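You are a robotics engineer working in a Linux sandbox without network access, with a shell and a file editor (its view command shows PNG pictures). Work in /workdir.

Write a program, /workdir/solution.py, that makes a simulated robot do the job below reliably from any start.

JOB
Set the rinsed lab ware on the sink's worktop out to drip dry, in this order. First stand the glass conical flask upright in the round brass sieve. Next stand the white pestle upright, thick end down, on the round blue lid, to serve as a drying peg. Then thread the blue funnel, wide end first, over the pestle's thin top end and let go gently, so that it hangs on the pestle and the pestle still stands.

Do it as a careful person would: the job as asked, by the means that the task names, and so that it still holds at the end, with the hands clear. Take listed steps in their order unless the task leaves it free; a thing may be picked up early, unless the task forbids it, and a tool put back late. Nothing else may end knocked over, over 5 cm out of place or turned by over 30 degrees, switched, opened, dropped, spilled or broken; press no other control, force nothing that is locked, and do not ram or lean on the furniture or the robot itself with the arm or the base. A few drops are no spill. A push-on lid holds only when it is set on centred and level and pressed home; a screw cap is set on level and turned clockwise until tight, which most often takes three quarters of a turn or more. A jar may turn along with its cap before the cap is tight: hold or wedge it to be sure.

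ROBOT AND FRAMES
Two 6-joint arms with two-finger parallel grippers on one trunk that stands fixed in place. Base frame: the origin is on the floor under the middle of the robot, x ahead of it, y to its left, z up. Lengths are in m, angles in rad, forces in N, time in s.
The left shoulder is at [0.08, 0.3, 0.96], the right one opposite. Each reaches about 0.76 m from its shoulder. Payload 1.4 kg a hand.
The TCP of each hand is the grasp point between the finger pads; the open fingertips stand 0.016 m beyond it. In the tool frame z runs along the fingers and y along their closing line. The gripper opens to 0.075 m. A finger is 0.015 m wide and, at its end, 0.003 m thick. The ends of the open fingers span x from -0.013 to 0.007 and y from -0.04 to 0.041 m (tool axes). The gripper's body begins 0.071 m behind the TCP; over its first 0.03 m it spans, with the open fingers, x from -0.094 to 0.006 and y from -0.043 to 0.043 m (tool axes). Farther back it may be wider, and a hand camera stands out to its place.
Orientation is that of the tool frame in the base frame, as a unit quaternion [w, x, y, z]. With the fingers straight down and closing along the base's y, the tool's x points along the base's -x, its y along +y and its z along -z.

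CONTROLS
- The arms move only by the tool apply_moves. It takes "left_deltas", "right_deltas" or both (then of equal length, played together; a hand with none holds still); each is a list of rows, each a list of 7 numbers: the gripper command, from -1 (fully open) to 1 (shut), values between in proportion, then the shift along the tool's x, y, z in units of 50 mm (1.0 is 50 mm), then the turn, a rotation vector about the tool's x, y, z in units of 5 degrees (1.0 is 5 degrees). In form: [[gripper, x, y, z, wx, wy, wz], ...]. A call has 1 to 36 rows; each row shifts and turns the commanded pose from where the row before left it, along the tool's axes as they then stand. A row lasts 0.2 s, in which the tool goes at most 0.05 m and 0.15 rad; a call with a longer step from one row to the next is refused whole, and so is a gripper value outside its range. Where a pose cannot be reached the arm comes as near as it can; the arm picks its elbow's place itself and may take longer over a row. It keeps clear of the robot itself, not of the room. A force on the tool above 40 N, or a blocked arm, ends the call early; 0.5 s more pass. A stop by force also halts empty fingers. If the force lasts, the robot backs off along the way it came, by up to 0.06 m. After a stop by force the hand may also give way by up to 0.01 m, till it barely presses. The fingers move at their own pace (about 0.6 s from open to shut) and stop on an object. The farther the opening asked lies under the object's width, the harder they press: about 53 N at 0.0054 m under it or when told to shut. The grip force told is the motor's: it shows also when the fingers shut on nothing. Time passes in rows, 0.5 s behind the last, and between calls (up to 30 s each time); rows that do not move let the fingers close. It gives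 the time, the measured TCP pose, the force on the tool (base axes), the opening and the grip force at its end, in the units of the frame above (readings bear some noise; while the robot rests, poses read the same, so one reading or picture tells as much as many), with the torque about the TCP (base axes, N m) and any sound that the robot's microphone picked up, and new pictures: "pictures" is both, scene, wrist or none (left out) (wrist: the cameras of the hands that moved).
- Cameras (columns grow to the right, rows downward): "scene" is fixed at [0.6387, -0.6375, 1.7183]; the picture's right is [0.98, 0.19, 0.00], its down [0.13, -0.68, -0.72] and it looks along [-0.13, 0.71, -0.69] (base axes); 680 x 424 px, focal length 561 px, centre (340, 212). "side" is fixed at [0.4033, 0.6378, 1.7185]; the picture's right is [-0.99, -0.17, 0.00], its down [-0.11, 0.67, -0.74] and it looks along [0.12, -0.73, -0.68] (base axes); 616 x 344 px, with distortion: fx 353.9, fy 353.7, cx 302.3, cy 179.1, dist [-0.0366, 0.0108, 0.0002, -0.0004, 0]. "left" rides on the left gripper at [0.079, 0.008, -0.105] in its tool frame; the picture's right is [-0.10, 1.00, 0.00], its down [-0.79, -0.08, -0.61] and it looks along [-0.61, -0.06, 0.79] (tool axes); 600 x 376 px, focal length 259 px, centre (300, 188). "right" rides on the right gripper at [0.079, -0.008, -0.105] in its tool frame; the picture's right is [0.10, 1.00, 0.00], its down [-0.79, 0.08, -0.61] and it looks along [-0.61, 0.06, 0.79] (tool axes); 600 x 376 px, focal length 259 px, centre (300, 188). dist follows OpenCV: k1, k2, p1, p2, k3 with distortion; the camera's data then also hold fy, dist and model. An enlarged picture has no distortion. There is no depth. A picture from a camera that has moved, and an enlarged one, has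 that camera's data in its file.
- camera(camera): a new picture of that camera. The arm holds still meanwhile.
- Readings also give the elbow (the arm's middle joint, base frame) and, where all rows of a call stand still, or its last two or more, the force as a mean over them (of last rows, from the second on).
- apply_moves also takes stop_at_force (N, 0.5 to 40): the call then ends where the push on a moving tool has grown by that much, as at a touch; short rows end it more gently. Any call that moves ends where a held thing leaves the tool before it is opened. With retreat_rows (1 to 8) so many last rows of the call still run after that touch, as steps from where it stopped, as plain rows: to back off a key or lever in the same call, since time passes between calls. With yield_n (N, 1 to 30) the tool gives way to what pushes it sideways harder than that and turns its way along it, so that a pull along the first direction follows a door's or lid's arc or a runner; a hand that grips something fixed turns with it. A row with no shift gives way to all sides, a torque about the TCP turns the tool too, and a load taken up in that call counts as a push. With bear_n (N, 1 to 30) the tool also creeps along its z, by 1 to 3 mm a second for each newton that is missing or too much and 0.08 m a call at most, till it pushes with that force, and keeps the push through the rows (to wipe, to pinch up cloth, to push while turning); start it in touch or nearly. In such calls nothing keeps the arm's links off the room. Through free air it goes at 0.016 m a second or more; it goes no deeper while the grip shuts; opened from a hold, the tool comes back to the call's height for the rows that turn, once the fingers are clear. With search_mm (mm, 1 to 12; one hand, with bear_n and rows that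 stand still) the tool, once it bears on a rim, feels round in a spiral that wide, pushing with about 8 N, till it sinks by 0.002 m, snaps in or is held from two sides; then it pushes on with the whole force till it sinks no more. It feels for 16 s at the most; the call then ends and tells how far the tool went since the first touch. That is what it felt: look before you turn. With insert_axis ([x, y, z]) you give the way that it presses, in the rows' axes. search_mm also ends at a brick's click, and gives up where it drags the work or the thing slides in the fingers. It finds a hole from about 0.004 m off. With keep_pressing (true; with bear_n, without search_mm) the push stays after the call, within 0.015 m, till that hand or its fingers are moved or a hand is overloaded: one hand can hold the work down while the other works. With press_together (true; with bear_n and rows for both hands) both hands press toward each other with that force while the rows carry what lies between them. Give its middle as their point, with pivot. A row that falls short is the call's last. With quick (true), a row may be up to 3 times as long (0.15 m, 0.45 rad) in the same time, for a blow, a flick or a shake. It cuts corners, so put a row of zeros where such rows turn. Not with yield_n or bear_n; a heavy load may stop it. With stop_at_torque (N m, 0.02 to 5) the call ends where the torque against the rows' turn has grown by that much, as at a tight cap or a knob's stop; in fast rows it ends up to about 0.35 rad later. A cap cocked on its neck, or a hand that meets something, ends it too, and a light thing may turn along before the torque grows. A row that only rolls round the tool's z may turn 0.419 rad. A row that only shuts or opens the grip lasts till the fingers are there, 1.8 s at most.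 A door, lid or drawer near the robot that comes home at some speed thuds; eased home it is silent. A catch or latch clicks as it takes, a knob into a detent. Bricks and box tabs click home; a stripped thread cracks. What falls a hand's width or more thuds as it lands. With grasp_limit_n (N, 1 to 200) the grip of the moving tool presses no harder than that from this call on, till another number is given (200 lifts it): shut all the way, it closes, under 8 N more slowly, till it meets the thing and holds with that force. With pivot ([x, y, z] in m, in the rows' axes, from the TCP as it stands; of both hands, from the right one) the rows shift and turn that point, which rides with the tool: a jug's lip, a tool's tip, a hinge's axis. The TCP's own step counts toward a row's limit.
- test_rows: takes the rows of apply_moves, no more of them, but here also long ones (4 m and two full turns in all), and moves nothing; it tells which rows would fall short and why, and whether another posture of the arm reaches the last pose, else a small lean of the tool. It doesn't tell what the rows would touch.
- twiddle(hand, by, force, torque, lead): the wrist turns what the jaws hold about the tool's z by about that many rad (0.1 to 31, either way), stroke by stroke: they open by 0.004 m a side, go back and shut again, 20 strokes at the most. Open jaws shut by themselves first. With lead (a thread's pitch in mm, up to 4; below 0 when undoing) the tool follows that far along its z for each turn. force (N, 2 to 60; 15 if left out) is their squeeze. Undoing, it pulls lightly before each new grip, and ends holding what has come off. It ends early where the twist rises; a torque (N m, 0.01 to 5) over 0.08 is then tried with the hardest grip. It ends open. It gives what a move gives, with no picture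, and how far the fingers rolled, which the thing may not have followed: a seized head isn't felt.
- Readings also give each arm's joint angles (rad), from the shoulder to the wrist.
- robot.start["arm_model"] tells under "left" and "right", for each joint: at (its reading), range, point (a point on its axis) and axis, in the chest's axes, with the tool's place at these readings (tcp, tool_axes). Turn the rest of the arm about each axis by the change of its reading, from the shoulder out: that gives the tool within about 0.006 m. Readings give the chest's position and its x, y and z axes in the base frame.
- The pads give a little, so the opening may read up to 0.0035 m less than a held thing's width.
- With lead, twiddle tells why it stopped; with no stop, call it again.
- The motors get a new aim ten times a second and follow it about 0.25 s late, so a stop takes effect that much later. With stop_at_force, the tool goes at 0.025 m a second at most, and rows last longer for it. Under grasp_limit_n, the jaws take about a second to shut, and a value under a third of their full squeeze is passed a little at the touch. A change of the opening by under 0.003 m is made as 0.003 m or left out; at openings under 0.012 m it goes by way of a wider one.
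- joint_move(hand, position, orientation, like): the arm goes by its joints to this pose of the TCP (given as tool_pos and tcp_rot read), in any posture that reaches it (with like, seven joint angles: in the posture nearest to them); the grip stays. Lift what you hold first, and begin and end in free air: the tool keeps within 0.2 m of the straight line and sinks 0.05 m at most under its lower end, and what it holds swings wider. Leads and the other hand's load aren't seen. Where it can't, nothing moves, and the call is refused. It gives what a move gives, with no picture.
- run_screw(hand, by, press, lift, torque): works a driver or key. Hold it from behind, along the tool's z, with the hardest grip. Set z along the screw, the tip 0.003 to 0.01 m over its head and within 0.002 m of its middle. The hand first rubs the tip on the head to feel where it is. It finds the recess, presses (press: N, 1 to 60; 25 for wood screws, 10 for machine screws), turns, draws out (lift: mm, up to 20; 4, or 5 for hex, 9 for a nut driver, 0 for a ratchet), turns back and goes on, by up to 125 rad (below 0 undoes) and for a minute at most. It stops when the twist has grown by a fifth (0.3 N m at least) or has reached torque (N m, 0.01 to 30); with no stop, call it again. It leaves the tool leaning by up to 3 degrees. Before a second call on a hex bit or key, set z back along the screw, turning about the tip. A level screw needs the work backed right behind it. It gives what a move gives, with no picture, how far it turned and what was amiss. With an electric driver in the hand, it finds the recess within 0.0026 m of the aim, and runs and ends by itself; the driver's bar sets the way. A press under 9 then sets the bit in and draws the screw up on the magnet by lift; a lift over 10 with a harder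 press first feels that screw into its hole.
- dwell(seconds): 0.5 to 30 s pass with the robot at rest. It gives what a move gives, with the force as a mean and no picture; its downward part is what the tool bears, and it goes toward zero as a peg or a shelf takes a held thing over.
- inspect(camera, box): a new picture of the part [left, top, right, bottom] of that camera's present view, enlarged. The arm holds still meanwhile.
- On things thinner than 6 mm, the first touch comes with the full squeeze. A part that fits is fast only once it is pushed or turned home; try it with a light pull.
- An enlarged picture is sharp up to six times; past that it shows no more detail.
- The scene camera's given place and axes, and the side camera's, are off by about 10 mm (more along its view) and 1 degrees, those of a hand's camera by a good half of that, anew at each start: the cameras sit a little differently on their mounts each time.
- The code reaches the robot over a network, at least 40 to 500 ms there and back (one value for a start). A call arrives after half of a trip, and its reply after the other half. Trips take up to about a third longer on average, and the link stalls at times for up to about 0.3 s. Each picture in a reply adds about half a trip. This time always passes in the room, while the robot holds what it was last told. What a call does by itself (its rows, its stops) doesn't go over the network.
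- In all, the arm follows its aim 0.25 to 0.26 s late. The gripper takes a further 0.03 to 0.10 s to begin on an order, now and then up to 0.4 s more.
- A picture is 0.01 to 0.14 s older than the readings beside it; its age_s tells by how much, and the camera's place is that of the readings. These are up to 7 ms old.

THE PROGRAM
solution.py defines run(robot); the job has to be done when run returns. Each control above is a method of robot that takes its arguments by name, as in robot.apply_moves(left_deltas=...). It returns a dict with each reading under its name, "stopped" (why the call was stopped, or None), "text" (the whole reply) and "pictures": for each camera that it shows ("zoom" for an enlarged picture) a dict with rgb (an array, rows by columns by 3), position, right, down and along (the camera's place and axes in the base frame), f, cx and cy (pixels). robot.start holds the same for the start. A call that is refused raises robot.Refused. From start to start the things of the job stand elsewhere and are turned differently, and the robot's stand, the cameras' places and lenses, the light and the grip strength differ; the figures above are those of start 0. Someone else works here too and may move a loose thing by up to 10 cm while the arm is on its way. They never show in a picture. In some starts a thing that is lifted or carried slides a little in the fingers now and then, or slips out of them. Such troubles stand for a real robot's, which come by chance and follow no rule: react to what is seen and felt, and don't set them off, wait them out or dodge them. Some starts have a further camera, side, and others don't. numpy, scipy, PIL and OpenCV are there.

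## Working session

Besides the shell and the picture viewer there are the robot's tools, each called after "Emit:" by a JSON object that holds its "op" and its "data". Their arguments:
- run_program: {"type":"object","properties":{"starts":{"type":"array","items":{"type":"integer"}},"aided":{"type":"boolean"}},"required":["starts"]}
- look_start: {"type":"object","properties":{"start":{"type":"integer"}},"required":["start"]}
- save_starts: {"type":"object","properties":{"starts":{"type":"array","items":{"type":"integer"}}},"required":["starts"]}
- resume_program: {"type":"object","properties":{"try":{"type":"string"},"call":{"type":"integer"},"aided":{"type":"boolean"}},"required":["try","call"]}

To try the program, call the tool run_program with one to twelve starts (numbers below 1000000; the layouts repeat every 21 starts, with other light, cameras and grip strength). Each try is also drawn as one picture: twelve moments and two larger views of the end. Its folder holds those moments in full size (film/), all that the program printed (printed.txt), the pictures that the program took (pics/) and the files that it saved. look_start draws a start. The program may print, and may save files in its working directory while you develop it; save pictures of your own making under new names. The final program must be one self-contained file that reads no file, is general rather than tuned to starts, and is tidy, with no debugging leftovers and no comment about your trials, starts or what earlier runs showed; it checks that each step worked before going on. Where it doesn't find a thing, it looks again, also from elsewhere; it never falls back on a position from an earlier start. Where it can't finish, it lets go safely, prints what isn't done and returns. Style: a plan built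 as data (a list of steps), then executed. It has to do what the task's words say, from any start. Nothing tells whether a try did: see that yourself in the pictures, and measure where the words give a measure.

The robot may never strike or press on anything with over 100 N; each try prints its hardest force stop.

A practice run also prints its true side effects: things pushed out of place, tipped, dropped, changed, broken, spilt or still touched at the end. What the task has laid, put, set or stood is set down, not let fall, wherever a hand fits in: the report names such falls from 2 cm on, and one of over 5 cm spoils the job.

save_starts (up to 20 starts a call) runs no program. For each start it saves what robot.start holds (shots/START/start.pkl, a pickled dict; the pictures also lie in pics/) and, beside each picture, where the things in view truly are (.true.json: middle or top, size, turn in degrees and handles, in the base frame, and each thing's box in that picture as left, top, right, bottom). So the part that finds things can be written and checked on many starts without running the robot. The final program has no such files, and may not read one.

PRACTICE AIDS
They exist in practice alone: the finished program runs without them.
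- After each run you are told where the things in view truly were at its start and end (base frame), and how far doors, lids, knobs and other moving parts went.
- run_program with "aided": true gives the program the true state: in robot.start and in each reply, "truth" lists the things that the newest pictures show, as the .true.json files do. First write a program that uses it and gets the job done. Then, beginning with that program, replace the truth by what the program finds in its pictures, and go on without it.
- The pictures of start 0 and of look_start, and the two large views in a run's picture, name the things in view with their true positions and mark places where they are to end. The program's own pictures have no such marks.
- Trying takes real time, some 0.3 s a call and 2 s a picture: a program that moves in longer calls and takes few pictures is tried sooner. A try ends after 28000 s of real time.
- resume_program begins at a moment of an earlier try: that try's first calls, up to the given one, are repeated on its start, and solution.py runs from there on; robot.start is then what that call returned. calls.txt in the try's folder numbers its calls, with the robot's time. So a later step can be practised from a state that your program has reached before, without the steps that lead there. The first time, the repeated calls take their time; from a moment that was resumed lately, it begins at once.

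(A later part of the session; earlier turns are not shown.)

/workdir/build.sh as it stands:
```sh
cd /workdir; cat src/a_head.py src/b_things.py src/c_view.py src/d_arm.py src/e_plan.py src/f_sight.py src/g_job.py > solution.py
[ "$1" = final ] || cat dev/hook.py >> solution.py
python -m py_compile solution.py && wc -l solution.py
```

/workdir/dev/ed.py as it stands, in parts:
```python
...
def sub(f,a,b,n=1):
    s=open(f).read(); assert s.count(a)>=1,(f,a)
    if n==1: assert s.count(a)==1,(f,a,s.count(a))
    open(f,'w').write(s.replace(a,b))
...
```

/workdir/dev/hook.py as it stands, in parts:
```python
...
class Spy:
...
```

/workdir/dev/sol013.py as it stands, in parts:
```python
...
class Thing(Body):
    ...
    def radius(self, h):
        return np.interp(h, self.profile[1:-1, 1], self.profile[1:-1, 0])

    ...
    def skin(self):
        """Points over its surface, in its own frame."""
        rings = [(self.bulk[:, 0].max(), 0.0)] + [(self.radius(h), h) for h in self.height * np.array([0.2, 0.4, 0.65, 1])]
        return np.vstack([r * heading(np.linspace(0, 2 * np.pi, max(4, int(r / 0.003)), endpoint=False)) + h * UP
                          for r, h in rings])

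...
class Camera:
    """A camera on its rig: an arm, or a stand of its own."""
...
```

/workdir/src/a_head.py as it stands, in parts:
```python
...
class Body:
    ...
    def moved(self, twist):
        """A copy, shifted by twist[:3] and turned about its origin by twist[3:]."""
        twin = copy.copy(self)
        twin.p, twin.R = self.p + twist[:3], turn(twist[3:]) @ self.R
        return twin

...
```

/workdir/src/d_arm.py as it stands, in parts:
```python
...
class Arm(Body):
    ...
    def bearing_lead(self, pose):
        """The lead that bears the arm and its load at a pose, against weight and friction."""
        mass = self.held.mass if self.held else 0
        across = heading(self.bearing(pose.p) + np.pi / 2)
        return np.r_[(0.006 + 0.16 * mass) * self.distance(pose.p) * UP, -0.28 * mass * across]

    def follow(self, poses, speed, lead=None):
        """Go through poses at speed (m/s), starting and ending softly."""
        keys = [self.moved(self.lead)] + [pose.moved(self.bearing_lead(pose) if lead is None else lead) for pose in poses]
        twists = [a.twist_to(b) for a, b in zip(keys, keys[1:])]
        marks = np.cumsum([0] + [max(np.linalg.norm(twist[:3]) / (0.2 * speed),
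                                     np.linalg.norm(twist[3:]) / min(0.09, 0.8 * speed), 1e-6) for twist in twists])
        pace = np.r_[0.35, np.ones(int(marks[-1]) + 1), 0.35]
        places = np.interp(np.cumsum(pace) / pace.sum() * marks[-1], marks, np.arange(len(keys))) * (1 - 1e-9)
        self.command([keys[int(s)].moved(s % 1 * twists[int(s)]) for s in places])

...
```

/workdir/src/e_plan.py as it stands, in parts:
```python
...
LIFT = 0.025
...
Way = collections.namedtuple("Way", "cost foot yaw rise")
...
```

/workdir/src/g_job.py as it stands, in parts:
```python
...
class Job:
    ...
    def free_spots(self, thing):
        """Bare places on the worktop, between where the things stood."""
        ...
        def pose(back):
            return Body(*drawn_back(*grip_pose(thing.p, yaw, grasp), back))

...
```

```bash
cd /workdir; cat src/f_sight.py
```

```text
def variances(shift, tilt):
    """A pose's covariance from its spread in mm and in degrees."""
    return np.diag(np.r_[np.ones(3) * shift / 1000, np.ones(3) * np.radians(tilt)] ** 2)


def carried(body, by):
    """How a small twist of the frame by moves a body that rides with it."""
    link = np.eye(6)
    link[:3, 3:] = np.cross(body.p - by.p, np.eye(3))
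    return link


class Sight:
    """Where things, arms and cameras are, and how surely: a Kalman filter over their poses, fed by pictures."""
    EASE = ("sieve", "funnel", "lid", "flask", "pestle")

    def __init__(self, robot, arms):
        self.robot, self.arms = robot, arms
        hands = {arm.name: arm for arm in arms}
        self.cameras = sorted((Camera(name, picture, hands.get(name)) for name, picture in robot.start["pictures"].items()),
                              key=lambda camera: camera.rig in arms)
        self.things = {name: Thing(name) for name in self.EASE}
        self.known = []
        self.bodies = [camera.rig for camera in self.cameras] + list(self.things.values())
        self.doubt = np.zeros((6 * len(self.bodies),) * 2)
        for camera in self.cameras:
            self.forget(camera.rig, variances(8, 3) if camera.rig in arms else variances(10, 0.8))

    def pick_out(self, body):
        """The matrix that takes a body's twist out of the twists of all."""
        return np.eye(len(self.doubt))[6 * self.bodies.index(body):][:6]

    def relation(self, body, frame):
        """The matrix that gives a body's twist against a frame."""
        return self.pick_out(body) - carried(body, frame) @ self.pick_out(frame)

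    def between(self, body, frame):
        H = self.relation(body, frame)
        return H @ self.doubt @ H.T

    def loosen(self, body, noise, rider=None):
        G = self.pick_out(body) + (carried(rider, body).T @ self.pick_out(rider) if rider else 0)
        self.doubt += G.T @ noise @ G

    def forget(self, body, noise):
        keep = 1 - self.pick_out(body).sum(0)
        self.doubt *= np.outer(keep, keep)
        self.loosen(body, noise)

    def age(self):
        """Allow for the error that the arms' readings have gathered since the last look, and for slips."""
        for arm in self.arms:
            twist, arm.sighted = arm.sighted.twist_to(arm.read), arm.read
            way = np.linalg.norm(twist[:3]) + 0.25 * np.linalg.norm(twist[3:])
            if way > 0.0005:
                self.loosen(arm, variances(min(0.7 + 30 * way, 7), min(0.2 + 5 * way, 1.5)), arm.held)
            if arm.held:
                slip = min(0.5 + 30 * way, 3)
                self.loosen(arm.held, variances(np.array([slip, slip, max(slip, min(400 * way - 3, 12))]), slip))
        for thing in self.known:
            self.loosen(thing, variances(np.array([0.5, 0.5, 0.1]), 0.02))
        for camera in self.cameras:
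            self.loosen(camera.rig, variances(0.2, 0.01))

    def calibrate(self, camera):
        """Find from the fingers' edges how a hand's camera really sits."""
        fingers = Fingers(camera.rig)
        seen, _, evidence = self.view(camera, fingers.outline(None)[0], 0.02, ()).locate(fingers, variances(9, 0.4))
        if evidence > SEEN:
            camera.mount = seen.inverse() @ camera.eye

    def view(self, camera, points, margin, arms):
        """An enlarged picture of the points with a margin round them, or None."""
        box = camera.box((points[:, None] + margin * np.vstack([np.eye(3), -np.eye(3)])).reshape(-1, 3))
        return box and View(camera, self.robot.inspect(camera=camera.name, box=box)["pictures"]["zoom"], arms)

    def update(self, view, thing):
        """Learn from one thing in one picture; gives the evidence that it is there."""
        rig = view.camera.rig
        H, before = self.relation(thing, rig), self.between(thing, rig)
        seen, after, evidence = view.locate(thing, before, self.besides(thing))
        if evidence > SEEN:
            gain, relative = self.doubt @ H.T @ np.linalg.inv(before), rig.inverse() @ seen
            for _ in range(3):
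                for body, twist in zip(self.bodies, (gain @ thing.twist_to(rig @ relative)).reshape(-1, 6)):
                    body.put(body.moved(twist))
            self.doubt -= gain @ (before - after) @ gain.T
        return evidence

    def best_cameras(self, things, count, own=None):
        """The cameras that have the clearest view of the things, the working hand's own last."""
        def share(camera):
            view = View(camera, camera.first, self.arms)
            parts = [view.outline(thing, self.besides(thing), 40) for thing in things]
            return np.mean([free * view.project(points, tangents)[2].mean() if free else 0
                            for points, tangents, free in parts])

        shares = {camera: share(camera) for camera in self.cameras if camera.rig is not own}
        best = [camera for camera in sorted(shares, key=shares.get, reverse=True)[:count] if shares[camera] > 0.1]
        return sorted(best, key=self.cameras.index) + [camera for camera in self.cameras if camera.rig is own]

    def besides(self, thing):
        return [other for other in self.known if other is not thing]

    def look(self, things, cameras):
        """Learn from pictures of these things; gives for each known thing the evidence that it is there."""
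        self.age()
        votes = dict.fromkeys(sorted(self.known, key=lambda thing: self.EASE.index(thing.name)), 0.0)
        for camera in cameras:
            unsure = max(np.sqrt(np.trace(self.between(thing, camera.rig)[:3, :3])) for thing in things)
            view = self.view(camera, np.vstack([thing.place(thing.skin()) for thing in things]),
                             0.012 + 1.5 * unsure, self.arms)
            for thing in votes:
                if view and votes[thing] > -0.2:
                    votes[thing] += self.update(view, thing)
        return votes

    def stand(self, thing, foot, spread_mm):
        """Take a thing to stand upright about there, on the worktop or in the dish that lies there."""
        dishes = [other for other in self.besides(thing) if other.room and other.offset(foot) < other.width]
        thing.put(Body([*foot[:2], dishes[0].at(dishes[0].floor)[2] if dishes else WORKTOP]))
        loose = 3 if dishes or thing.name == "sieve" else 1
        self.forget(thing, variances(np.array([spread_mm, spread_mm, 0.4 * loose]), 0.2 * loose))

    def confirm(self, thing, foot):
        """Look closely whether a thing stands about there; if it does not, nothing is learnt."""
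        self.age()
        doubt, poses = self.doubt.copy(), [Body(body.p, body.R) for body in self.bodies]
        self.known = self.besides(thing) + [thing]
        self.stand(thing, foot, 12)
        if self.look([thing], self.best_cameras([thing], 4))[thing] > 0.15:
            return True
        self.known, self.doubt = self.besides(thing), doubt
        for body, pose in zip(self.bodies, poses):
            body.put(pose)
        return False

    def find(self, things, centre, radius):
        """Search the worktop round centre for standing things, with all cameras."""
        self.age()
        side = span(radius, 0.004)
        feet = grid(side + centre[0], side + centre[1], [WORKTOP])
        inside = (np.linalg.norm(feet - centre, axis=1) < radius) & (feet[:, 0] > 0.3) & (feet[:, 0] < 1.0)
        region = feet[inside][::7]
        views = [self.view(camera, np.vstack([region, region + 0.14 * UP]), 0.04, self.arms) for camera in self.cameras]
        for thing in things:
            total = np.zeros(len(feet))
            for view in filter(None, views):
                found = np.full(len(feet), -1.0)
                found[inside] = view.sweep(thing, feet[inside])
                unsure = 0.002 + min(np.sqrt(np.trace(self.between(other, view.camera.rig)[:3, :3]))
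                                     for other in self.known or [thing])
                slack = -0.04 * (span(2.5 * unsure, 0.004) / unsure) ** 2
                found = grey_dilation(found.reshape(len(side), -1), structure=slack[None])
                total += grey_dilation(found, structure=slack[:, None]).ravel()
            for other in self.known:
                if thing.room or not other.room:
                    total[other.offset(feet) < other.width + thing.width - 0.01] = -np.inf
            for _ in range(3):
                foot = feet[total.argmax()]
                if total.max() < 0.1 or self.confirm(thing, foot):
                    break
                total[np.linalg.norm(feet - foot, axis=1) < 0.035] = -np.inf
```

```bash
cd /workdir; cat src/g_job.py; cat dev/hook.py; cat dev/sum.py
```

```text
# thing: what the hand takes    target: what it is brought to
# off: how far from the target's middle the thing may end (m)    lean: how far it may lean then (degrees)
# stages: the heights over its seat at which it is measured on the way down, and the error allowed to the side (m)
Fetch = collections.namedtuple("Fetch", "words thing target")
Put = collections.namedtuple("Put", "words thing target off lean stages")

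PLAN = [
    Fetch("have the flask within reach, drawing it nearer with the funnel if need be", "funnel", "flask"),
    Put("stand the flask upright in the sieve", "flask", "sieve", 0.055, 6, ((0.008, 0.008), (-0.001, 0.015))),
    Put("stand the pestle upright on the lid", "pestle", "lid", 0.045, 5, ((0.006, 0.006), (-0.0025, 0.012))),
    Put("hang the funnel on the pestle", "funnel", "pestle", 0.012, 25,
        ((0.025, 0.005), (0.007, 0.0025), (0.001, 0.004))),
]
SET_ASIDE = ((0.006, 0.008), (-0.002, 0.015))
PATIENCE = 30

# Where a free hand looks from: turn off the bearing to its subject, distance from the base, height, pitch.
PERCHES = [(0.0, 0.24, 1.15, 0.95), (0.25, 0.30, 1.18, 0.75), (-0.25, 0.28, 1.22, 0.7)]
WORK_AREA = np.array([0.6, -0.05, WORKTOP]), 0.65


class Job:
    """Carries out the steps of a plan."""

    def __init__(self, robot):
        self.arms = [Arm(robot, "left"), Arm(robot, "right")]
        self.sight = Sight(robot, self.arms)
        self.things = self.sight.things
        self.homes = {}
        self.reach = dict.fromkeys(self.things.values(), 0.785)

    def other(self, arm):
        return self.arms[arm is self.arms[0]]

    def obstacles(self, besides=None):
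        held = [arm.held for arm in self.arms]
        return [thing for thing in self.homes if thing is not besides and thing not in held]

    def distance(self, thing):
        return min(arm.distance(thing.p) for arm in self.arms)

    def is_done(self, step):
        thing, target = self.things[step.thing], self.things[step.target]
        if isinstance(step, Fetch):
            return self.distance(target) < self.reach[target] or target.p[2] > WORKTOP + 0.005
        if not all(body in self.sight.known and body in self.obstacles() for body in (thing, target)):
            return False
        rest = 0 if target.room else target.height - target.floor
        miss = thing.at(rest) - target.at(target.floor + rest)
        return np.hypot(*miss[:2]) < step.off and abs(miss[2]) < 0.008 and thing.tilt < step.lean

    # Looking

    def wake(self):
        """Check the hands' cameras, and bring the hands up from in front of the cupboard."""
        for camera in self.sight.cameras:
            if camera.rig in self.arms:
                self.sight.calibrate(camera)
        for arm in self.arms:
            bearing, _, z = arm.to_polar(arm)[:3]
            way = [bearing, 0.24, max(z, 1.0), 0, 1.4, 0], [bearing, 0.24, 1.15, 0, 1.05, 0]
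            arm.follow([Body(*arm.from_polar(np.array(q))) for q in way], 0.18)
            self.perch(arm, WORK_AREA[0])

    def perch(self, arm, subject, place=PERCHES[0]):
        """Take a free hand out of the way, to where its camera sees the subject."""
        aside, far, z, pitch = place
        goal = Body(*arm.from_polar(np.array([arm.bearing(subject) + aside, far, z, -aside, pitch, 0])))
        if np.linalg.norm(arm.twist_to(goal) / [1, 1, 1, 6, 6, 6]) > 0.045:
            arm.follow(route(arm, goal, self.obstacles(), self.other(arm)), 0.16)

    def search(self):
        """Find the things whose place is not known: near where they were, then all over, then from elsewhere."""
        def missing():
            return [thing for thing in self.things.values() if thing not in self.sight.known]

        for thing in missing():
            if thing in self.homes:
                self.sight.find([thing], thing.p * [1, 1, 0] + WORKTOP * UP, 0.13)
        for place in PERCHES:
            for arm in self.arms:
                if missing() and not arm.held:
                    self.perch(arm, np.mean([thing.p for thing in self.homes] or [WORK_AREA[0]], 0), place)
            if missing():
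                self.sight.find(missing(), *WORK_AREA)
            if missing() and self.sight.known:
                self.sight.find(missing(), np.mean([thing.p for thing in self.sight.known], 0), 0.3)
            for thing in self.sight.known:
                self.homes.setdefault(thing, thing.p.copy())
        if missing():
            raise DeadEnd("not found standing: " + ", ".join(thing.name for thing in missing()))

    def check(self, arm, focus, count):
        """Look at the things in focus with the hand's own camera and so many others; react to what has changed."""
        sight, before = self.sight, {thing: thing.p.copy() for thing in self.obstacles()}
        if arm.held and arm.gap < 0.006:
            raise Trouble(f"the {arm.held.name} has left the hand")
        for thing, vote in sight.look(focus, sight.best_cameras(focus, count, arm)).items():
            if vote > -0.05 or sight.look([thing], sight.best_cameras([thing], 4, arm))[thing] > 0:
                continue
            if thing is arm.held:
                sight.loosen(thing, variances(np.array([6, 6, 20]), 6))
                if sight.look([thing], sight.best_cameras([thing], 4, arm))[thing] < 0:
                    raise Trouble(f"the {thing.name} is not seen in the hand")
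            elif not sight.confirm(thing, thing.p) or thing.offset(before[thing]) > 0.008:
                raise Change(f"the {thing.name} has moved")

    # Choosing

    def free_spots(self, thing):
        """Bare places on the worktop, between where the things stood."""
        rims = np.vstack([home + other.width * heading(span(np.pi, 0.4)) for other, home in self.homes.items()])
        hull = cv2.convexHull(rims[:, :2].astype(np.float32))
        spots = np.vstack([self.homes[thing], grid(np.arange(0.3, 0.9, 0.025), span(0.7, 0.025), [WORKTOP])])
        free = np.array([cv2.pointPolygonTest(hull, tuple(spot[:2]), True) > thing.width - 0.004 for spot in spots])
        for other in self.obstacles(thing):
            free &= other.offset(spots) > other.bulk[:, 0].max() + thing.bulk[:, 0].max() + 0.012
        return spots[free]

    def ways_on(self, arm, thing, support, grasps):
        """For each grasp, the best Way to set the thing on the support."""
        feet, extra, rise = seats(arm, support)
        yaws, costs = place_costs(arm, grasps, feet, rise, self.obstacles(thing))
        costs += extra
        return [Way(costs[k, i], feet[i], yaws[k, i], rise) for k, i in enumerate(costs.argmin(1))]

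    def ways_aside(self, arm, thing, aim, grasps):
        """The same for a bare spot: one from which an arm can go on with the aim, or else one near its first place."""
        spots = self.free_spots(thing)
        yaws, costs = place_costs(arm, grasps, spots, LIFT, self.obstacles(thing))
        for i in np.flatnonzero(costs.min(0) < IMPOSSIBLE):
            costs[:, i] += min(self.best_grasp(hand, thing, spots[i], aim)[0] for hand in self.arms) if aim \
                else 200 * np.linalg.norm(spots[i] - self.homes[thing])
        return [Way(costs[k, i] + DETOUR, spots[i], yaws[k, i], LIFT) for k, i in enumerate(costs.argmin(1))]

    def aim(self, step):
        """A function that tells what it would cost an arm to finish the step from each of some grasps."""
        thing, target = self.things[step.thing], self.things[step.target]

        @functools.lru_cache(None)
        def drawing(arm, *grasp):
            others = [other for other in self.obstacles(thing) if other is not target]
            setting = arm, thing, held_pose(np.array(grasp)), target, others
            return strokes(*setting, best_stroke(*setting))[0][0]

        if isinstance(step, Fetch):
            return lambda arm, grasps: [drawing(arm, *grasp) for grasp in grasps]
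        return lambda arm, grasps: [way.cost for way in self.ways_on(arm, thing, target, grasps)]

    def best_grasp(self, arm, thing, foot, aim):
        """The cheapest grasp of the thing standing at foot, as (cost, arm, grasp, yaw)."""
        grasps, yaws, costs = pick_costs(arm, thing, foot, self.obstacles(thing))
        if not len(grasps):
            return np.inf, arm, None, None
        costs += aim(arm, grasps)
        return costs.min(), arm, grasps[costs.argmin()], yaws[costs.argmin()]

    def choose(self, thing, aim, arms):
        """The arm, grasp and yaw to take a thing with: straight to the aim, or by way of a bare spot."""
        def detour(arm, grasps):
            return [way.cost for way in self.ways_aside(arm, thing, aim, grasps)]

        options = []
        for how in (aim, detour):
            options += [self.best_grasp(arm, thing, thing.p, how) for arm in arms]
            cost, *choice = min(options, key=lambda option: option[0])
            if cost < DETOUR + 10:
                break
        if cost > IMPOSSIBLE:
            self.note_shortfall(thing)
            self.sight.known.remove(thing)
            raise DeadEnd(f"the {thing.name} cannot be taken to where it is needed")
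        return choice

    def note_shortfall(self, thing):
        """Remember that the thing could not be taken from as far as it stands."""
        self.reach[thing] = max(NEAR_ENOUGH + 0.01, min(self.reach[thing], self.distance(thing) - 0.008))

    # Acting

    def travel(self, arm, goal, focus):
        """Go to the goal in legs, and look after each whether all is as it was."""
        way = route(arm, goal, self.obstacles(), self.other(arm))
        steps = np.linalg.norm(np.diff([pose.p for pose in way], axis=0), axis=1)
        legs = np.digitize(np.r_[np.cumsum(steps[::-1])[::-1], 0], (0.05, 0.13, 0.25))
        for leg, poses in itertools.groupby(zip(legs, way), key=lambda pair: pair[0]):
            arm.follow([pose for _, pose in poses], 0.08 if arm.held else 0.14)
            self.check(arm, self.sight.known if leg else focus, 1 if leg else 3)

    def pick(self, thing, target, aim):
        """Take a standing thing and lift it; gives the arm."""
        def pose(back):
            return Body(*drawn_back(*grip_pose(thing.p, yaw, grasp), back))

        arm, grasp, yaw = self.choose(thing, aim, self.arms)
        self.perch(self.other(arm), (thing.p + target.p) / 2)
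        self.travel(arm, pose(STAND_OFF), [thing])
        _, grasp, yaw = self.choose(thing, aim, [arm])
        if np.linalg.norm(pose(STAND_OFF).p - arm.p) > 0.025:
            self.travel(arm, pose(STAND_OFF), [thing])
        arm.slide(pose(STAND_OFF), 0.004)
        for back in (0.03, 0, 0, 0):
            arm.slide(pose(back), 0.003 if back else 0.002)
            self.check(arm, [thing], 1)
            if np.all(np.abs((arm.within_reach(pose(0)).p - arm.p) @ arm.R) < (0.005, 0.002, 0.003)):
                break
        miss = (pose(0).p - arm.p) @ arm.R
        if grasp[2] + miss[2] > thing.shallow + 0.002:
            self.note_shortfall(thing)
            raise Trouble(f"the fingers fall short of the {thing.name}")
        if np.any(np.abs(miss) > (0.009, 0.005, 0.012)):
            raise Trouble(f"the fingers did not get round the {thing.name}")
        arm.set_gap(0)
        if abs(arm.gap - 2 * thing.radius(grasp[1])) > 0.009:
            raise Trouble(f"the fingers did not shut on the {thing.name}")
        arm.held = thing
        self.sight.loosen(thing, variances(2.5, 2.5))
        arm.slide(arm.shifted(LIFT * UP), 0.008)
        self.check(arm, [thing], 2)
        return arm

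    def place(self, arm, way, support=None, stages=SET_ASIDE):
        """Set the held thing down that Way, on the support or on the worktop."""
        thing, (cost, foot, yaw, rise) = arm.held, way
        if cost > IMPOSSIBLE:
            raise DeadEnd(f"no place within reach for the {thing.name}")
        focus, offset = ([thing, support], foot - support.p) if support else ([thing], None)
        *above, (depth, leeway) = ((rise, 0.007),) + stages

        def seat(height):
            return (support.p + offset if support else foot) + height * UP

        def is_at(height, aside, up, tilt):
            miss = thing.p - seat(height)
            return np.hypot(*miss[:2]) < aside and abs(miss[2]) < up and thing.tilt < tilt

        def go_to(height, tries):
            arm.slide(upright_pose(arm, seat(height), yaw), 0.0012 + abs(height) / 40, tries, 0.04)
            self.check(arm, focus, 3 if height < 0.01 else 2)

        def line_up(height, aside):
            for ease in (1, 1.25, 1.5, 1.75, 2):
                if is_at(height, ease * aside, ease * (0.0025 + height / 4), ease * 1.3):
                    return
                go_to(height, 3)
            raise Trouble(f"the {thing.name} could not be lined up")

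        self.perch(self.other(arm), foot)
        self.travel(arm, upright_pose(arm, seat(rise), yaw), focus)
        for stage in above:
            line_up(*stage)
        for ease in (1, 1.3, 1.6, None):
            go_to(depth, 4)
            if not ease:
                raise Trouble(f"the {thing.name} did not come to rest")
            if is_at(0, ease * leeway, ease * 0.005, ease * 2.5):
                break
            go_to(above[-1][0], 3)
            line_up(*above[-1])
        self.let_go(arm)
        self.sight.loosen(thing, variances(3, 3))
        if support:
            self.sight.loosen(support, variances(np.array([1.5, 1.5, 0.3]), 0.5))
        self.check(arm, focus, 3)
        if thing.tilt < 4 and (not support or support.room):
            self.sight.stand(thing, thing.middle, 2)

    def draw_nearer(self, arm, thing):
        """Draw a standing thing towards the arm with the rim of what it holds."""
        def setting():
            return arm, arm.held, arm.inverse() @ arm.held, thing, self.obstacles(thing)

        def way():
            cost, p, R = strokes(*setting(), choice)
            if cost[0] > IMPOSSIBLE:
                raise DeadEnd(f"the {thing.name} is out of reach")
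            return [arm.within_reach(Body(place, R[0, 0])) for place in p[0]]

        choice = best_stroke(*setting())
        self.perch(self.other(arm), thing.p)
        self.travel(arm, way()[0], [arm.held, thing])
        poses = way()
        self.sight.known.remove(thing)
        thing.p = thing.p + (poses[-1].p - poses[0].p) * [1, 1, 0]
        for pose in poses:
            arm.slide(pose, 0.004, 3, 0.035)
        if not self.sight.confirm(thing, thing.p):
            raise Change(f"the {thing.name} has not come as far as meant")

    def let_go(self, arm):
        """Open the hand, gently at first, and draw it back."""
        arm.held = None
        arm.set_gap(min(arm.gap + 0.007, arm.FULL_GAP))
        arm.set_gap(arm.FULL_GAP)
        arm.follow([Body(*drawn_back(arm.p, arm.R, STAND_OFF))], 0.06)

    def recover(self):
        """After trouble: give up a thing that has left the hand, and get clear of the things."""
        for arm in self.arms:
            if arm.held and arm.gap < 0.006:
                self.sight.known.remove(arm.held)
                arm.held = None
            if arm.held:
                arm.follow([arm.shifted(0.02 * UP)], 0.04)
            elif arm.grip > -1 or any(thing.distance(arm.p) < 0.03 for thing in self.obstacles()):
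                self.let_go(arm)

    def put_back(self):
        """Set down whatever is held, as near to its first place as may be."""
        for arm in self.arms:
            if arm.held:
                self.place(arm, self.ways_aside(arm, arm.held, None, held_grasp(arm)[None])[0])

    def advance(self, step):
        """Bring a step nearer to its end."""
        thing, target, aim = self.things[step.thing], self.things[step.target], self.aim(step)
        arm = next((arm for arm in self.arms if arm.held is thing), None)
        if not arm:
            self.put_back()
            arm = self.pick(thing, target, aim)
        grasps = held_grasp(arm)[None]
        cost = aim(arm, grasps)[0]
        detour = self.ways_aside(arm, thing, aim, grasps)[0] if cost > DETOUR + 10 else None
        if detour and detour.cost < cost:
            self.place(arm, detour)
        elif isinstance(step, Fetch):
            self.draw_nearer(arm, target)
        else:
            self.place(arm, self.ways_on(arm, thing, target, grasps)[0], target, step.stages)

    def withdraw(self):
        """Put down what is still held, take both hands clear, and look over the work."""
        self.put_back()
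        for arm in self.arms:
            self.perch(arm, np.mean([thing.p for thing in self.homes] or [WORK_AREA[0]], 0))
        if self.sight.known:
            self.check(self.arms[0], self.sight.known, 3)

    def execute(self, plan):
        """Work at the first step that is not done, until all hold or patience is spent; gives the steps not done."""
        def todo():
            return [step for step in plan if not self.is_done(step)]

        patience, prepare = PATIENCE, self.wake
        while patience > -PATIENCE / 4:
            try:
                prepare()
                if patience > 0:
                    self.search()
                if patience > 0 and todo():
                    self.advance(todo()[0])
                else:
                    self.withdraw()
                    if patience <= 0 or not todo():
                        break
                patience -= 1
            except Trouble as trouble:
                print(trouble)
                patience = max(patience - trouble.weight, min(patience - 2, 0))
            prepare = self.recover
        return todo()


def run(robot):
    for step in Job(robot).execute(PLAN):
        print("Not done:", step.words)


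# ---------------- development hook ----------------
import pickle, time, traceback
FULL={'flask':'conical flask','sieve':'test sieve','pestle':'porcelain pestle','lid':'quicklime tub lid','funnel':'funnel'}
HALF={'flask':.0725,'sieve':.025,'pestle':.06,'lid':.006,'funnel':.0625}
np.set_printoptions(precision=1,suppress=True,linewidth=200)
DEV=dict(n=0,truth={},tilt={},calls=[],out=None,pics=0,job=None,rows=[],draw=True,t=0)
def say(*a): print('%3d'%DEV['n'],*a,file=DEV['out'],flush=True)
class Spy:
    def __init__(s,r): s.r=r; s.start=r.start; s.Refused=r.Refused; s.take(r.start)
    def take(s,r):
        DEV['t']=r.get('clock',DEV['t'])
        for t in r.get('truth',[]):
            for k,n in FULL.items():
                if t['name']==n and 'centre' in t:
                    p=np.array(t['centre'])
                    if k=='funnel': p-=0.01*heading(np.radians(t.get('yaw',0)))
                    j=DEV['job']
                    if j and k in DEV['truth'] and not any(a.held is j.things[k] for a in j.arms) and np.linalg.norm(p-DEV['truth'][k])>.0035:
                        say('  TRUE MOVE',k,(p-DEV['truth'][k])*1000,'tilt',t.get('tilt'),'to',p*1000,'hands',[int(1000*np.linalg.norm(a.p-DEV['truth'][k])) for a in j.arms])
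                    DEV['truth'][k]=p; DEV['tilt'][k]=t.get('tilt')
    def __getattr__(s,name):
        def f(**k):
            r=getattr(s.r,name)(**k); DEV['n']+=1; s.take(r); DEV['pics']+=len(r.get('pictures') or ())
            DEV['calls'].append((name,k,dict(r,pictures={c:dict(p,rgb=None) for c,p in (r.get('pictures') or {}).items()})))
            if r.get('stopped') or 'sound' in r: say('  STOP',r.get('stopped'),r.get('sound'))
            return r
        return f
def wrap(cls,name,before=None,after=None):
    f=getattr(cls,name)
    def g(s,*a,**k):
        if before: before(s,*a,**k)
        try: r=f(s,*a,**k)
        except Trouble as e:
            if not getattr(e,'told',0): e.told=1; say('  TROUBLE',e)
            raise
        if after: after(s,r,*a,**k)
        return r
    setattr(cls,name,g)
EV=[]
def rel(j,a,b):
    T=DEV['truth']
    return (a.at(HALF[a.name])-b.at(HALF[b.name])-T[a.name]+T[b.name])*1000 if a.name in T and b.name in T else ''
def after_look(S,votes,things,cams):
    j=DEV['job']; o=[]
    for v in dict.fromkeys(e[0] for e in EV):
        o.append(v.camera.name[:2]+':'+','.join('%s%d'%(t.name[:2],100*e) for w,t,e in EV if w is v and e))
        if DEV['draw']:
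            im=v.image.astype(np.uint8)[...,::-1].copy()
            for th in S.known:
                P,T,_=v.outline(th,S.besides(th),120)
                uv,n,ok=v.project(P,T)
                for u in uv[ok]: cv2.circle(im,tuple(np.round(u*16).astype(int)),12,(0,0,255),-1,cv2.LINE_AA,4)
            cv2.putText(im,'%d %s'%(v.n,o[-1]),(4,14),0,.5,(0,255,255),1); cv2.imwrite('o%03d.jpg'%v.n,im,[1,80])
    EV.clear(); th=things[0] if len(things)<3 else None; x=''
    if th and len(S.known)>1:
        ref=things[1] if len(things)>1 else S.things['lid' if th.name!='lid' and S.things['lid'] in S.known else 'sieve']
        if ref is not th: x='%s err%s sd%s tilt%.1f/%s'%(th.name,rel(j,th,ref),np.sqrt(np.diag(S.between(th,ref))[:3])*1000,th.tilt,DEV['tilt'].get(th.name))
        if len(things)>1: x+=' at%s'%((th.p-ref.at(ref.floor))*1000)
    if cams and cams[-1].rig in j.arms:
        a=cams[-1].rig; x+=' arm%s%s'%(np.round((a.p-a.read.p)*1000),np.degrees(rotvec_of(a.read.R.T@a.R)))
        DEV['rows'].append((DEV['n'],a.name,a.read.p,a.read.R,a.p,a.R,a.held and a.held.name,a.lead,{k:(t.at(HALF[k]),DEV['truth'].get(k)) for k,t in S.things.items() if t in S.known}))
    say(' '.join(o),x)
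wrap(Sight,'update',after=lambda s,r,v,t:EV.append((v,t,r)))
wrap(Sight,'view',after=lambda s,r,*a:r and setattr(r,'n',DEV['n']))
wrap(Sight,'look',after=after_look)
wrap(Sight,'find',before=lambda s,t,c,r:say('FIND',[x.name for x in t],r))
wrap(Sight,'confirm',after=lambda s,r,t,f:say('  confirm',t.name,r,f*1000,'true',DEV['truth'].get(t.name,0)*1000))
wrap(Job,'wake',before=lambda s:DEV.update(job=s))
wrap(Job,'choose',after=lambda s,r,t,u,arms:say('PICK' if len(arms)>1 else 'again',t.name,r[0].name,'r%.3f'%np.hypot(*(t.p-r[0].base)[:2]),'pitch%.0f'%np.degrees(r[1][0]),r[1][1:]*1000,'yaw%.0f'%np.degrees(r[2]-r[0].bearing(t.p))))
wrap(Job,'place',before=lambda s,a,w,u=None,st=0:say('PLACE',a.held.name,u and u.name,'gap%.1f'%(a.gap*1000),held_grasp(a)*[57.3,1000,1000],'cost%.0f'%w.cost))
_strokes=strokes
def strokes(arm,hook,held,thing,things,ch):
    c,p,R=_strokes(arm,hook,held,thing,things,ch)
    if arm.held and len(ch)==1: say('stroke',arm.name,'r%.0f cost%.0f'%(1e3*arm.distance(thing.p),c[0]),np.clip(ch[0],*STROKE_LIMITS)*[1,57,57,57,1e3,57,1e3],'z%.0f'%(1e3*p[0,2,2]),'shift',(p[0,-1]-p[0,0])*1e3)
    return c,p,R
wrap(Job,'let_go',before=lambda s,a:say('LET GO'))
for _n in('check','travel','search','pick','perch','withdraw','draw_nearer'): wrap(Job,_n)
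wrap(Arm,'slide',after=lambda s,r,g,*a,**k:say('   slide miss',s.twist_to(g)*[1e3,1e3,1e3,57,57,57],'lead',s.lead*[1e3,1e3,1e3,57,57,57]))
_run=run
def run(robot):
    DEV['out']=open('out.txt','w'); t0=time.time()
    spy=Spy(robot)
    if 'RESUME' in globals():
        spy.start=pickle.load(open('/workdir/runs/%s/log.pkl'%RESUME[0],'rb'))['start']; init=Job.__init__
        def resumed(s,r):
            init(s,r)
            for a in s.arms: a.note(robot.start); a.aim=Body(*RESUME[1][a.name]); a.sighted=a.read
        Job.__init__=resumed
    try: _run(spy)
    except Exception: say(traceback.format_exc()); print(traceback.format_exc()[-600:])
    finally:
        say('END sim %.0f real %.0f cpu %.0f pics %d'%(DEV['t'],time.time()-t0,time.process_time(),DEV['pics']))
        pickle.dump(dict(start=spy.start,calls=DEV['calls'],rows=DEV['rows']),open('log.pkl','wb'))
import sys,re,glob
def tidy(l): return re.sub(r' \]',']',re.sub(r'\[ ','[',re.sub(r' +',' ',l.strip())))
def short(x): return re.sub(r"stopped in row (\d+) \(\w+ hand\): the (force|held)[^;]*; the commanded pose is now the measured one",r"\2@\1",x)
for pat in sys.argv[1:]:
  for d in sorted(glob.glob('/workdir/runs/'+pat)):
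    L=[short(tidy(l)) for l in open(d+'/out.txt')]; print('==',d.split('/')[-1]); o=[]
    for i,l in enumerate(L):
        if 'LET GO' in l:
            m=re.search(r'err(\S+ \S+ \S+) .*(tilt\S+)( at\[.*?\])?',L[i-1]); o.append('GO '+(' '.join(x or '' for x in m.groups()) if m else '?'))
        elif 'confirm' in l:
            if 'False' in l: o.append(l)
        elif 'FIND' in l:
            if int(l.split()[0])>8: o.append(l)
        elif 'PICK' in l: o.append('\n'+l.replace('PICK ',''))
        elif re.search('TRUE MOVE|TROUBLE|STOP|END|Error',l): o.append(l)
        elif 'PLACE' in l and ' None' in l: o.append(l)
    print(" | ".join(o).replace("the flask cannot be taken to the sieve from where it is","DEADEND").replace("\n"," ") if "-v" in sys.argv else " | ".join(x.strip() for x in o if not x.startswith("GO") and "FIND" not in x and not re.search(r"^.\d+ (pestle|funnel) ",x,re.S)).replace("the flask cannot be taken to the sieve from where it is","DEADEND"))
```

```bash
cd /workdir; awk 'length>120{print FILENAME": "FNR": "length}' src/*.py; python -m pyflakes --version 2>/dev/null; python -m pycodestyle --version 2>/dev/null; cat dev/ed.py; sh build.sh final; python - <<'E'
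import ast,collections,re
src=open('/workdir/solution.py').read()
t=ast.parse(src)
names=[n.name for n in ast.walk(t) if isinstance(n,(ast.FunctionDef,ast.ClassDef))]
names+=[x.id for n in ast.walk(t) if isinstance(n,ast.Assign) for tt in n.targets for x in ast.walk(tt) if isinstance(x,ast.Name)]
names+=[x.attr for n in ast.walk(t) if isinstance(n,ast.Assign) for tt in n.targets for x in ast.walk(tt) if isinstance(x,ast.Attribute)]
for n in sorted(set(names)):
    if len(re.findall(r'\b'+n+r'\b',src))<2: print('unused',n)
for f in ast.walk(t):
    if isinstance(f,ast.FunctionDef):
        st={x.id for x in ast.walk(f) if isinstance(x,ast.Name) and isinstance(x.ctx,ast.Store)}|{a.arg for a in f.args.args}
        ld={x.id for x in ast.walk(f) if isinstance(x,ast.Name) and isinstance(x.ctx,ast.Load)}
        u=st-ld-{'_','self'}
        if u: print(f.name,u)
E
ls runs | tail -15
```

```text
src/b_things.py: 52: 123
src/d_arm.py: 127: 122
src/f_sight.py: 22: 124
A,B,C,D,E,F,G=['/workdir/src/'+x+'.py' for x in('a_head','b_things','c_view','d_arm','e_plan','f_sight','g_job')]
def sub(f,a,b,n=1):
    s=open(f).read(); assert s.count(a)>=1,(f,a)
    if n==1: assert s.count(a)==1,(f,a,s.count(a))
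    open(f,'w').write(s.replace(a,b))
def between(f,a,b,new):
    s=open(f).read(); assert s.count(a)==1,(f,a); i=s.index(a); j=s.index(b,i+1) if b else len(s)
    open(f,'w').write(s[:i]+new+s[j:])
1309 solution.py
unused __matmul__
unused run
outline {'eye'}
021_start66
022_start64
023_start62
024_start66
024_start67
024_start68
024_start72
024_start73
024_start74
024_start75
024_start76
024_start82
024_start83
024_start87
024_start97
```

```bash
cd /workdir/dev; python - <<'E'
from ed import *
sub(B,'''        rings = [(self.bulk[:, 0].max(), 0.0)] + [(self.radius(h), h) for h in self.height * np.array([0.2, 0.4, 0.65, 1])]
''','''        heights = self.height * np.array([0.2, 0.4, 0.65, 1])
        rings = [(self.bulk[:, 0].max(), 0.0), *zip(self.radius(heights), heights)]
''')
sub(D,'''        keys = [self.moved(self.lead)] + [pose.moved(self.bearing_lead(pose) if lead is None else lead) for pose in poses]
''','''        keys = [self.moved(self.lead)]
        keys += [pose.moved(self.bearing_lead(pose) if lead is None else lead) for pose in poses]
''')
sub(F,'''        self.cameras = sorted((Camera(name, picture, hands.get(name)) for name, picture in robot.start["pictures"].items()),
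                              key=lambda camera: camera.rig in arms)
''','''        cameras = [Camera(name, picture, hands.get(name)) for name, picture in robot.start["pictures"].items()]
        self.cameras = sorted(cameras, key=lambda camera: camera.rig in arms)
''')
sub(G,'''        spots = self.free_spots(thing)
''','''        spots = self.free_spots(thing)
        if not len(spots):
            return [Way(np.inf, None, None, LIFT)] * len(grasps)
''')
E
cd ..; for f in src/*.py; do echo "$f: head=$(head -3 $f | cat -A | cut -c1-30 | tr '\n' '|') tail=$(tail -3 $f | cat -A | cut -c1-20| tr '\n' '|')"; done; ls shots/*/pics | grep -c side.png; ls shots | wc -l; for d in runs/0*; do [ -f $d/log.pkl ] && python - <<E
import pickle
s=pickle.load(open('$d/log.pkl','rb'))['start']
if 'side' not in s['pictures']: print('$d')
E
done 2>/dev/null
```

```text
src/a_head.py: head="""Set the rinsed lab ware out|import collections$|import copy$| tail=    def twist_to(sel|        return np.r_|$|
src/b_things.py: head=$|class Thing(Body):$|    """A solid of revolution; | tail=                tang|        return np.vs|$|
src/c_view.py: head=$|$|class Camera:$| tail=            x = x + |        evidence = s|        return model|
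src/d_arm.py: head=$|def capped(twist, shift, angle|    return np.concatenate([par| tail=        bearing, dis|        return (self|                tool|
src/e_plan.py: head=$|STAND_OFF = 0.065$|LIFT = 0.025$| tail=def held_pose(grasp)|    """The pose in t|    return Body(*gri|
src/f_sight.py: head=$|$|def variances(shift, tilt):$| tail=                if t|                    |                tota|
src/g_job.py: head=$|$|# thing: what the hand takes  | tail=def run(robot):$|    for step in Job(|        print("Not d|
40
40
```

```bash
cd /workdir; python - <<'E'
import re
fs=['a_head','b_things','c_view','d_arm','e_plan','f_sight','g_job']
for i,f in enumerate(fs):
    p='src/%s.py'%f; s=open(p).read().strip('\n')+'\n'
    open(p,'w').write(('\n\n' if i else '')+s)
s=open('dev/hook.py').read()
if 'NOSIDE' not in s:
    s=s.replace("    spy=Spy(robot)\n","    spy=Spy(robot)\n    if 'NOSIDE' in globals(): spy.start=dict(spy.start,pictures={k:v for k,v in spy.start['pictures'].items() if k!='side'})\n")
    open('dev/hook.py','w').write(s)
E
sh build.sh; echo "NOSIDE=1" >> solution.py; grep -n -B1 -A1 '^$' solution.py | head -0; awk 'BEGIN{b=0} /^$/{b++; if(b>2)print NR} !/^$/{b=0}' solution.py
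```

```text
1410 solution.py
```

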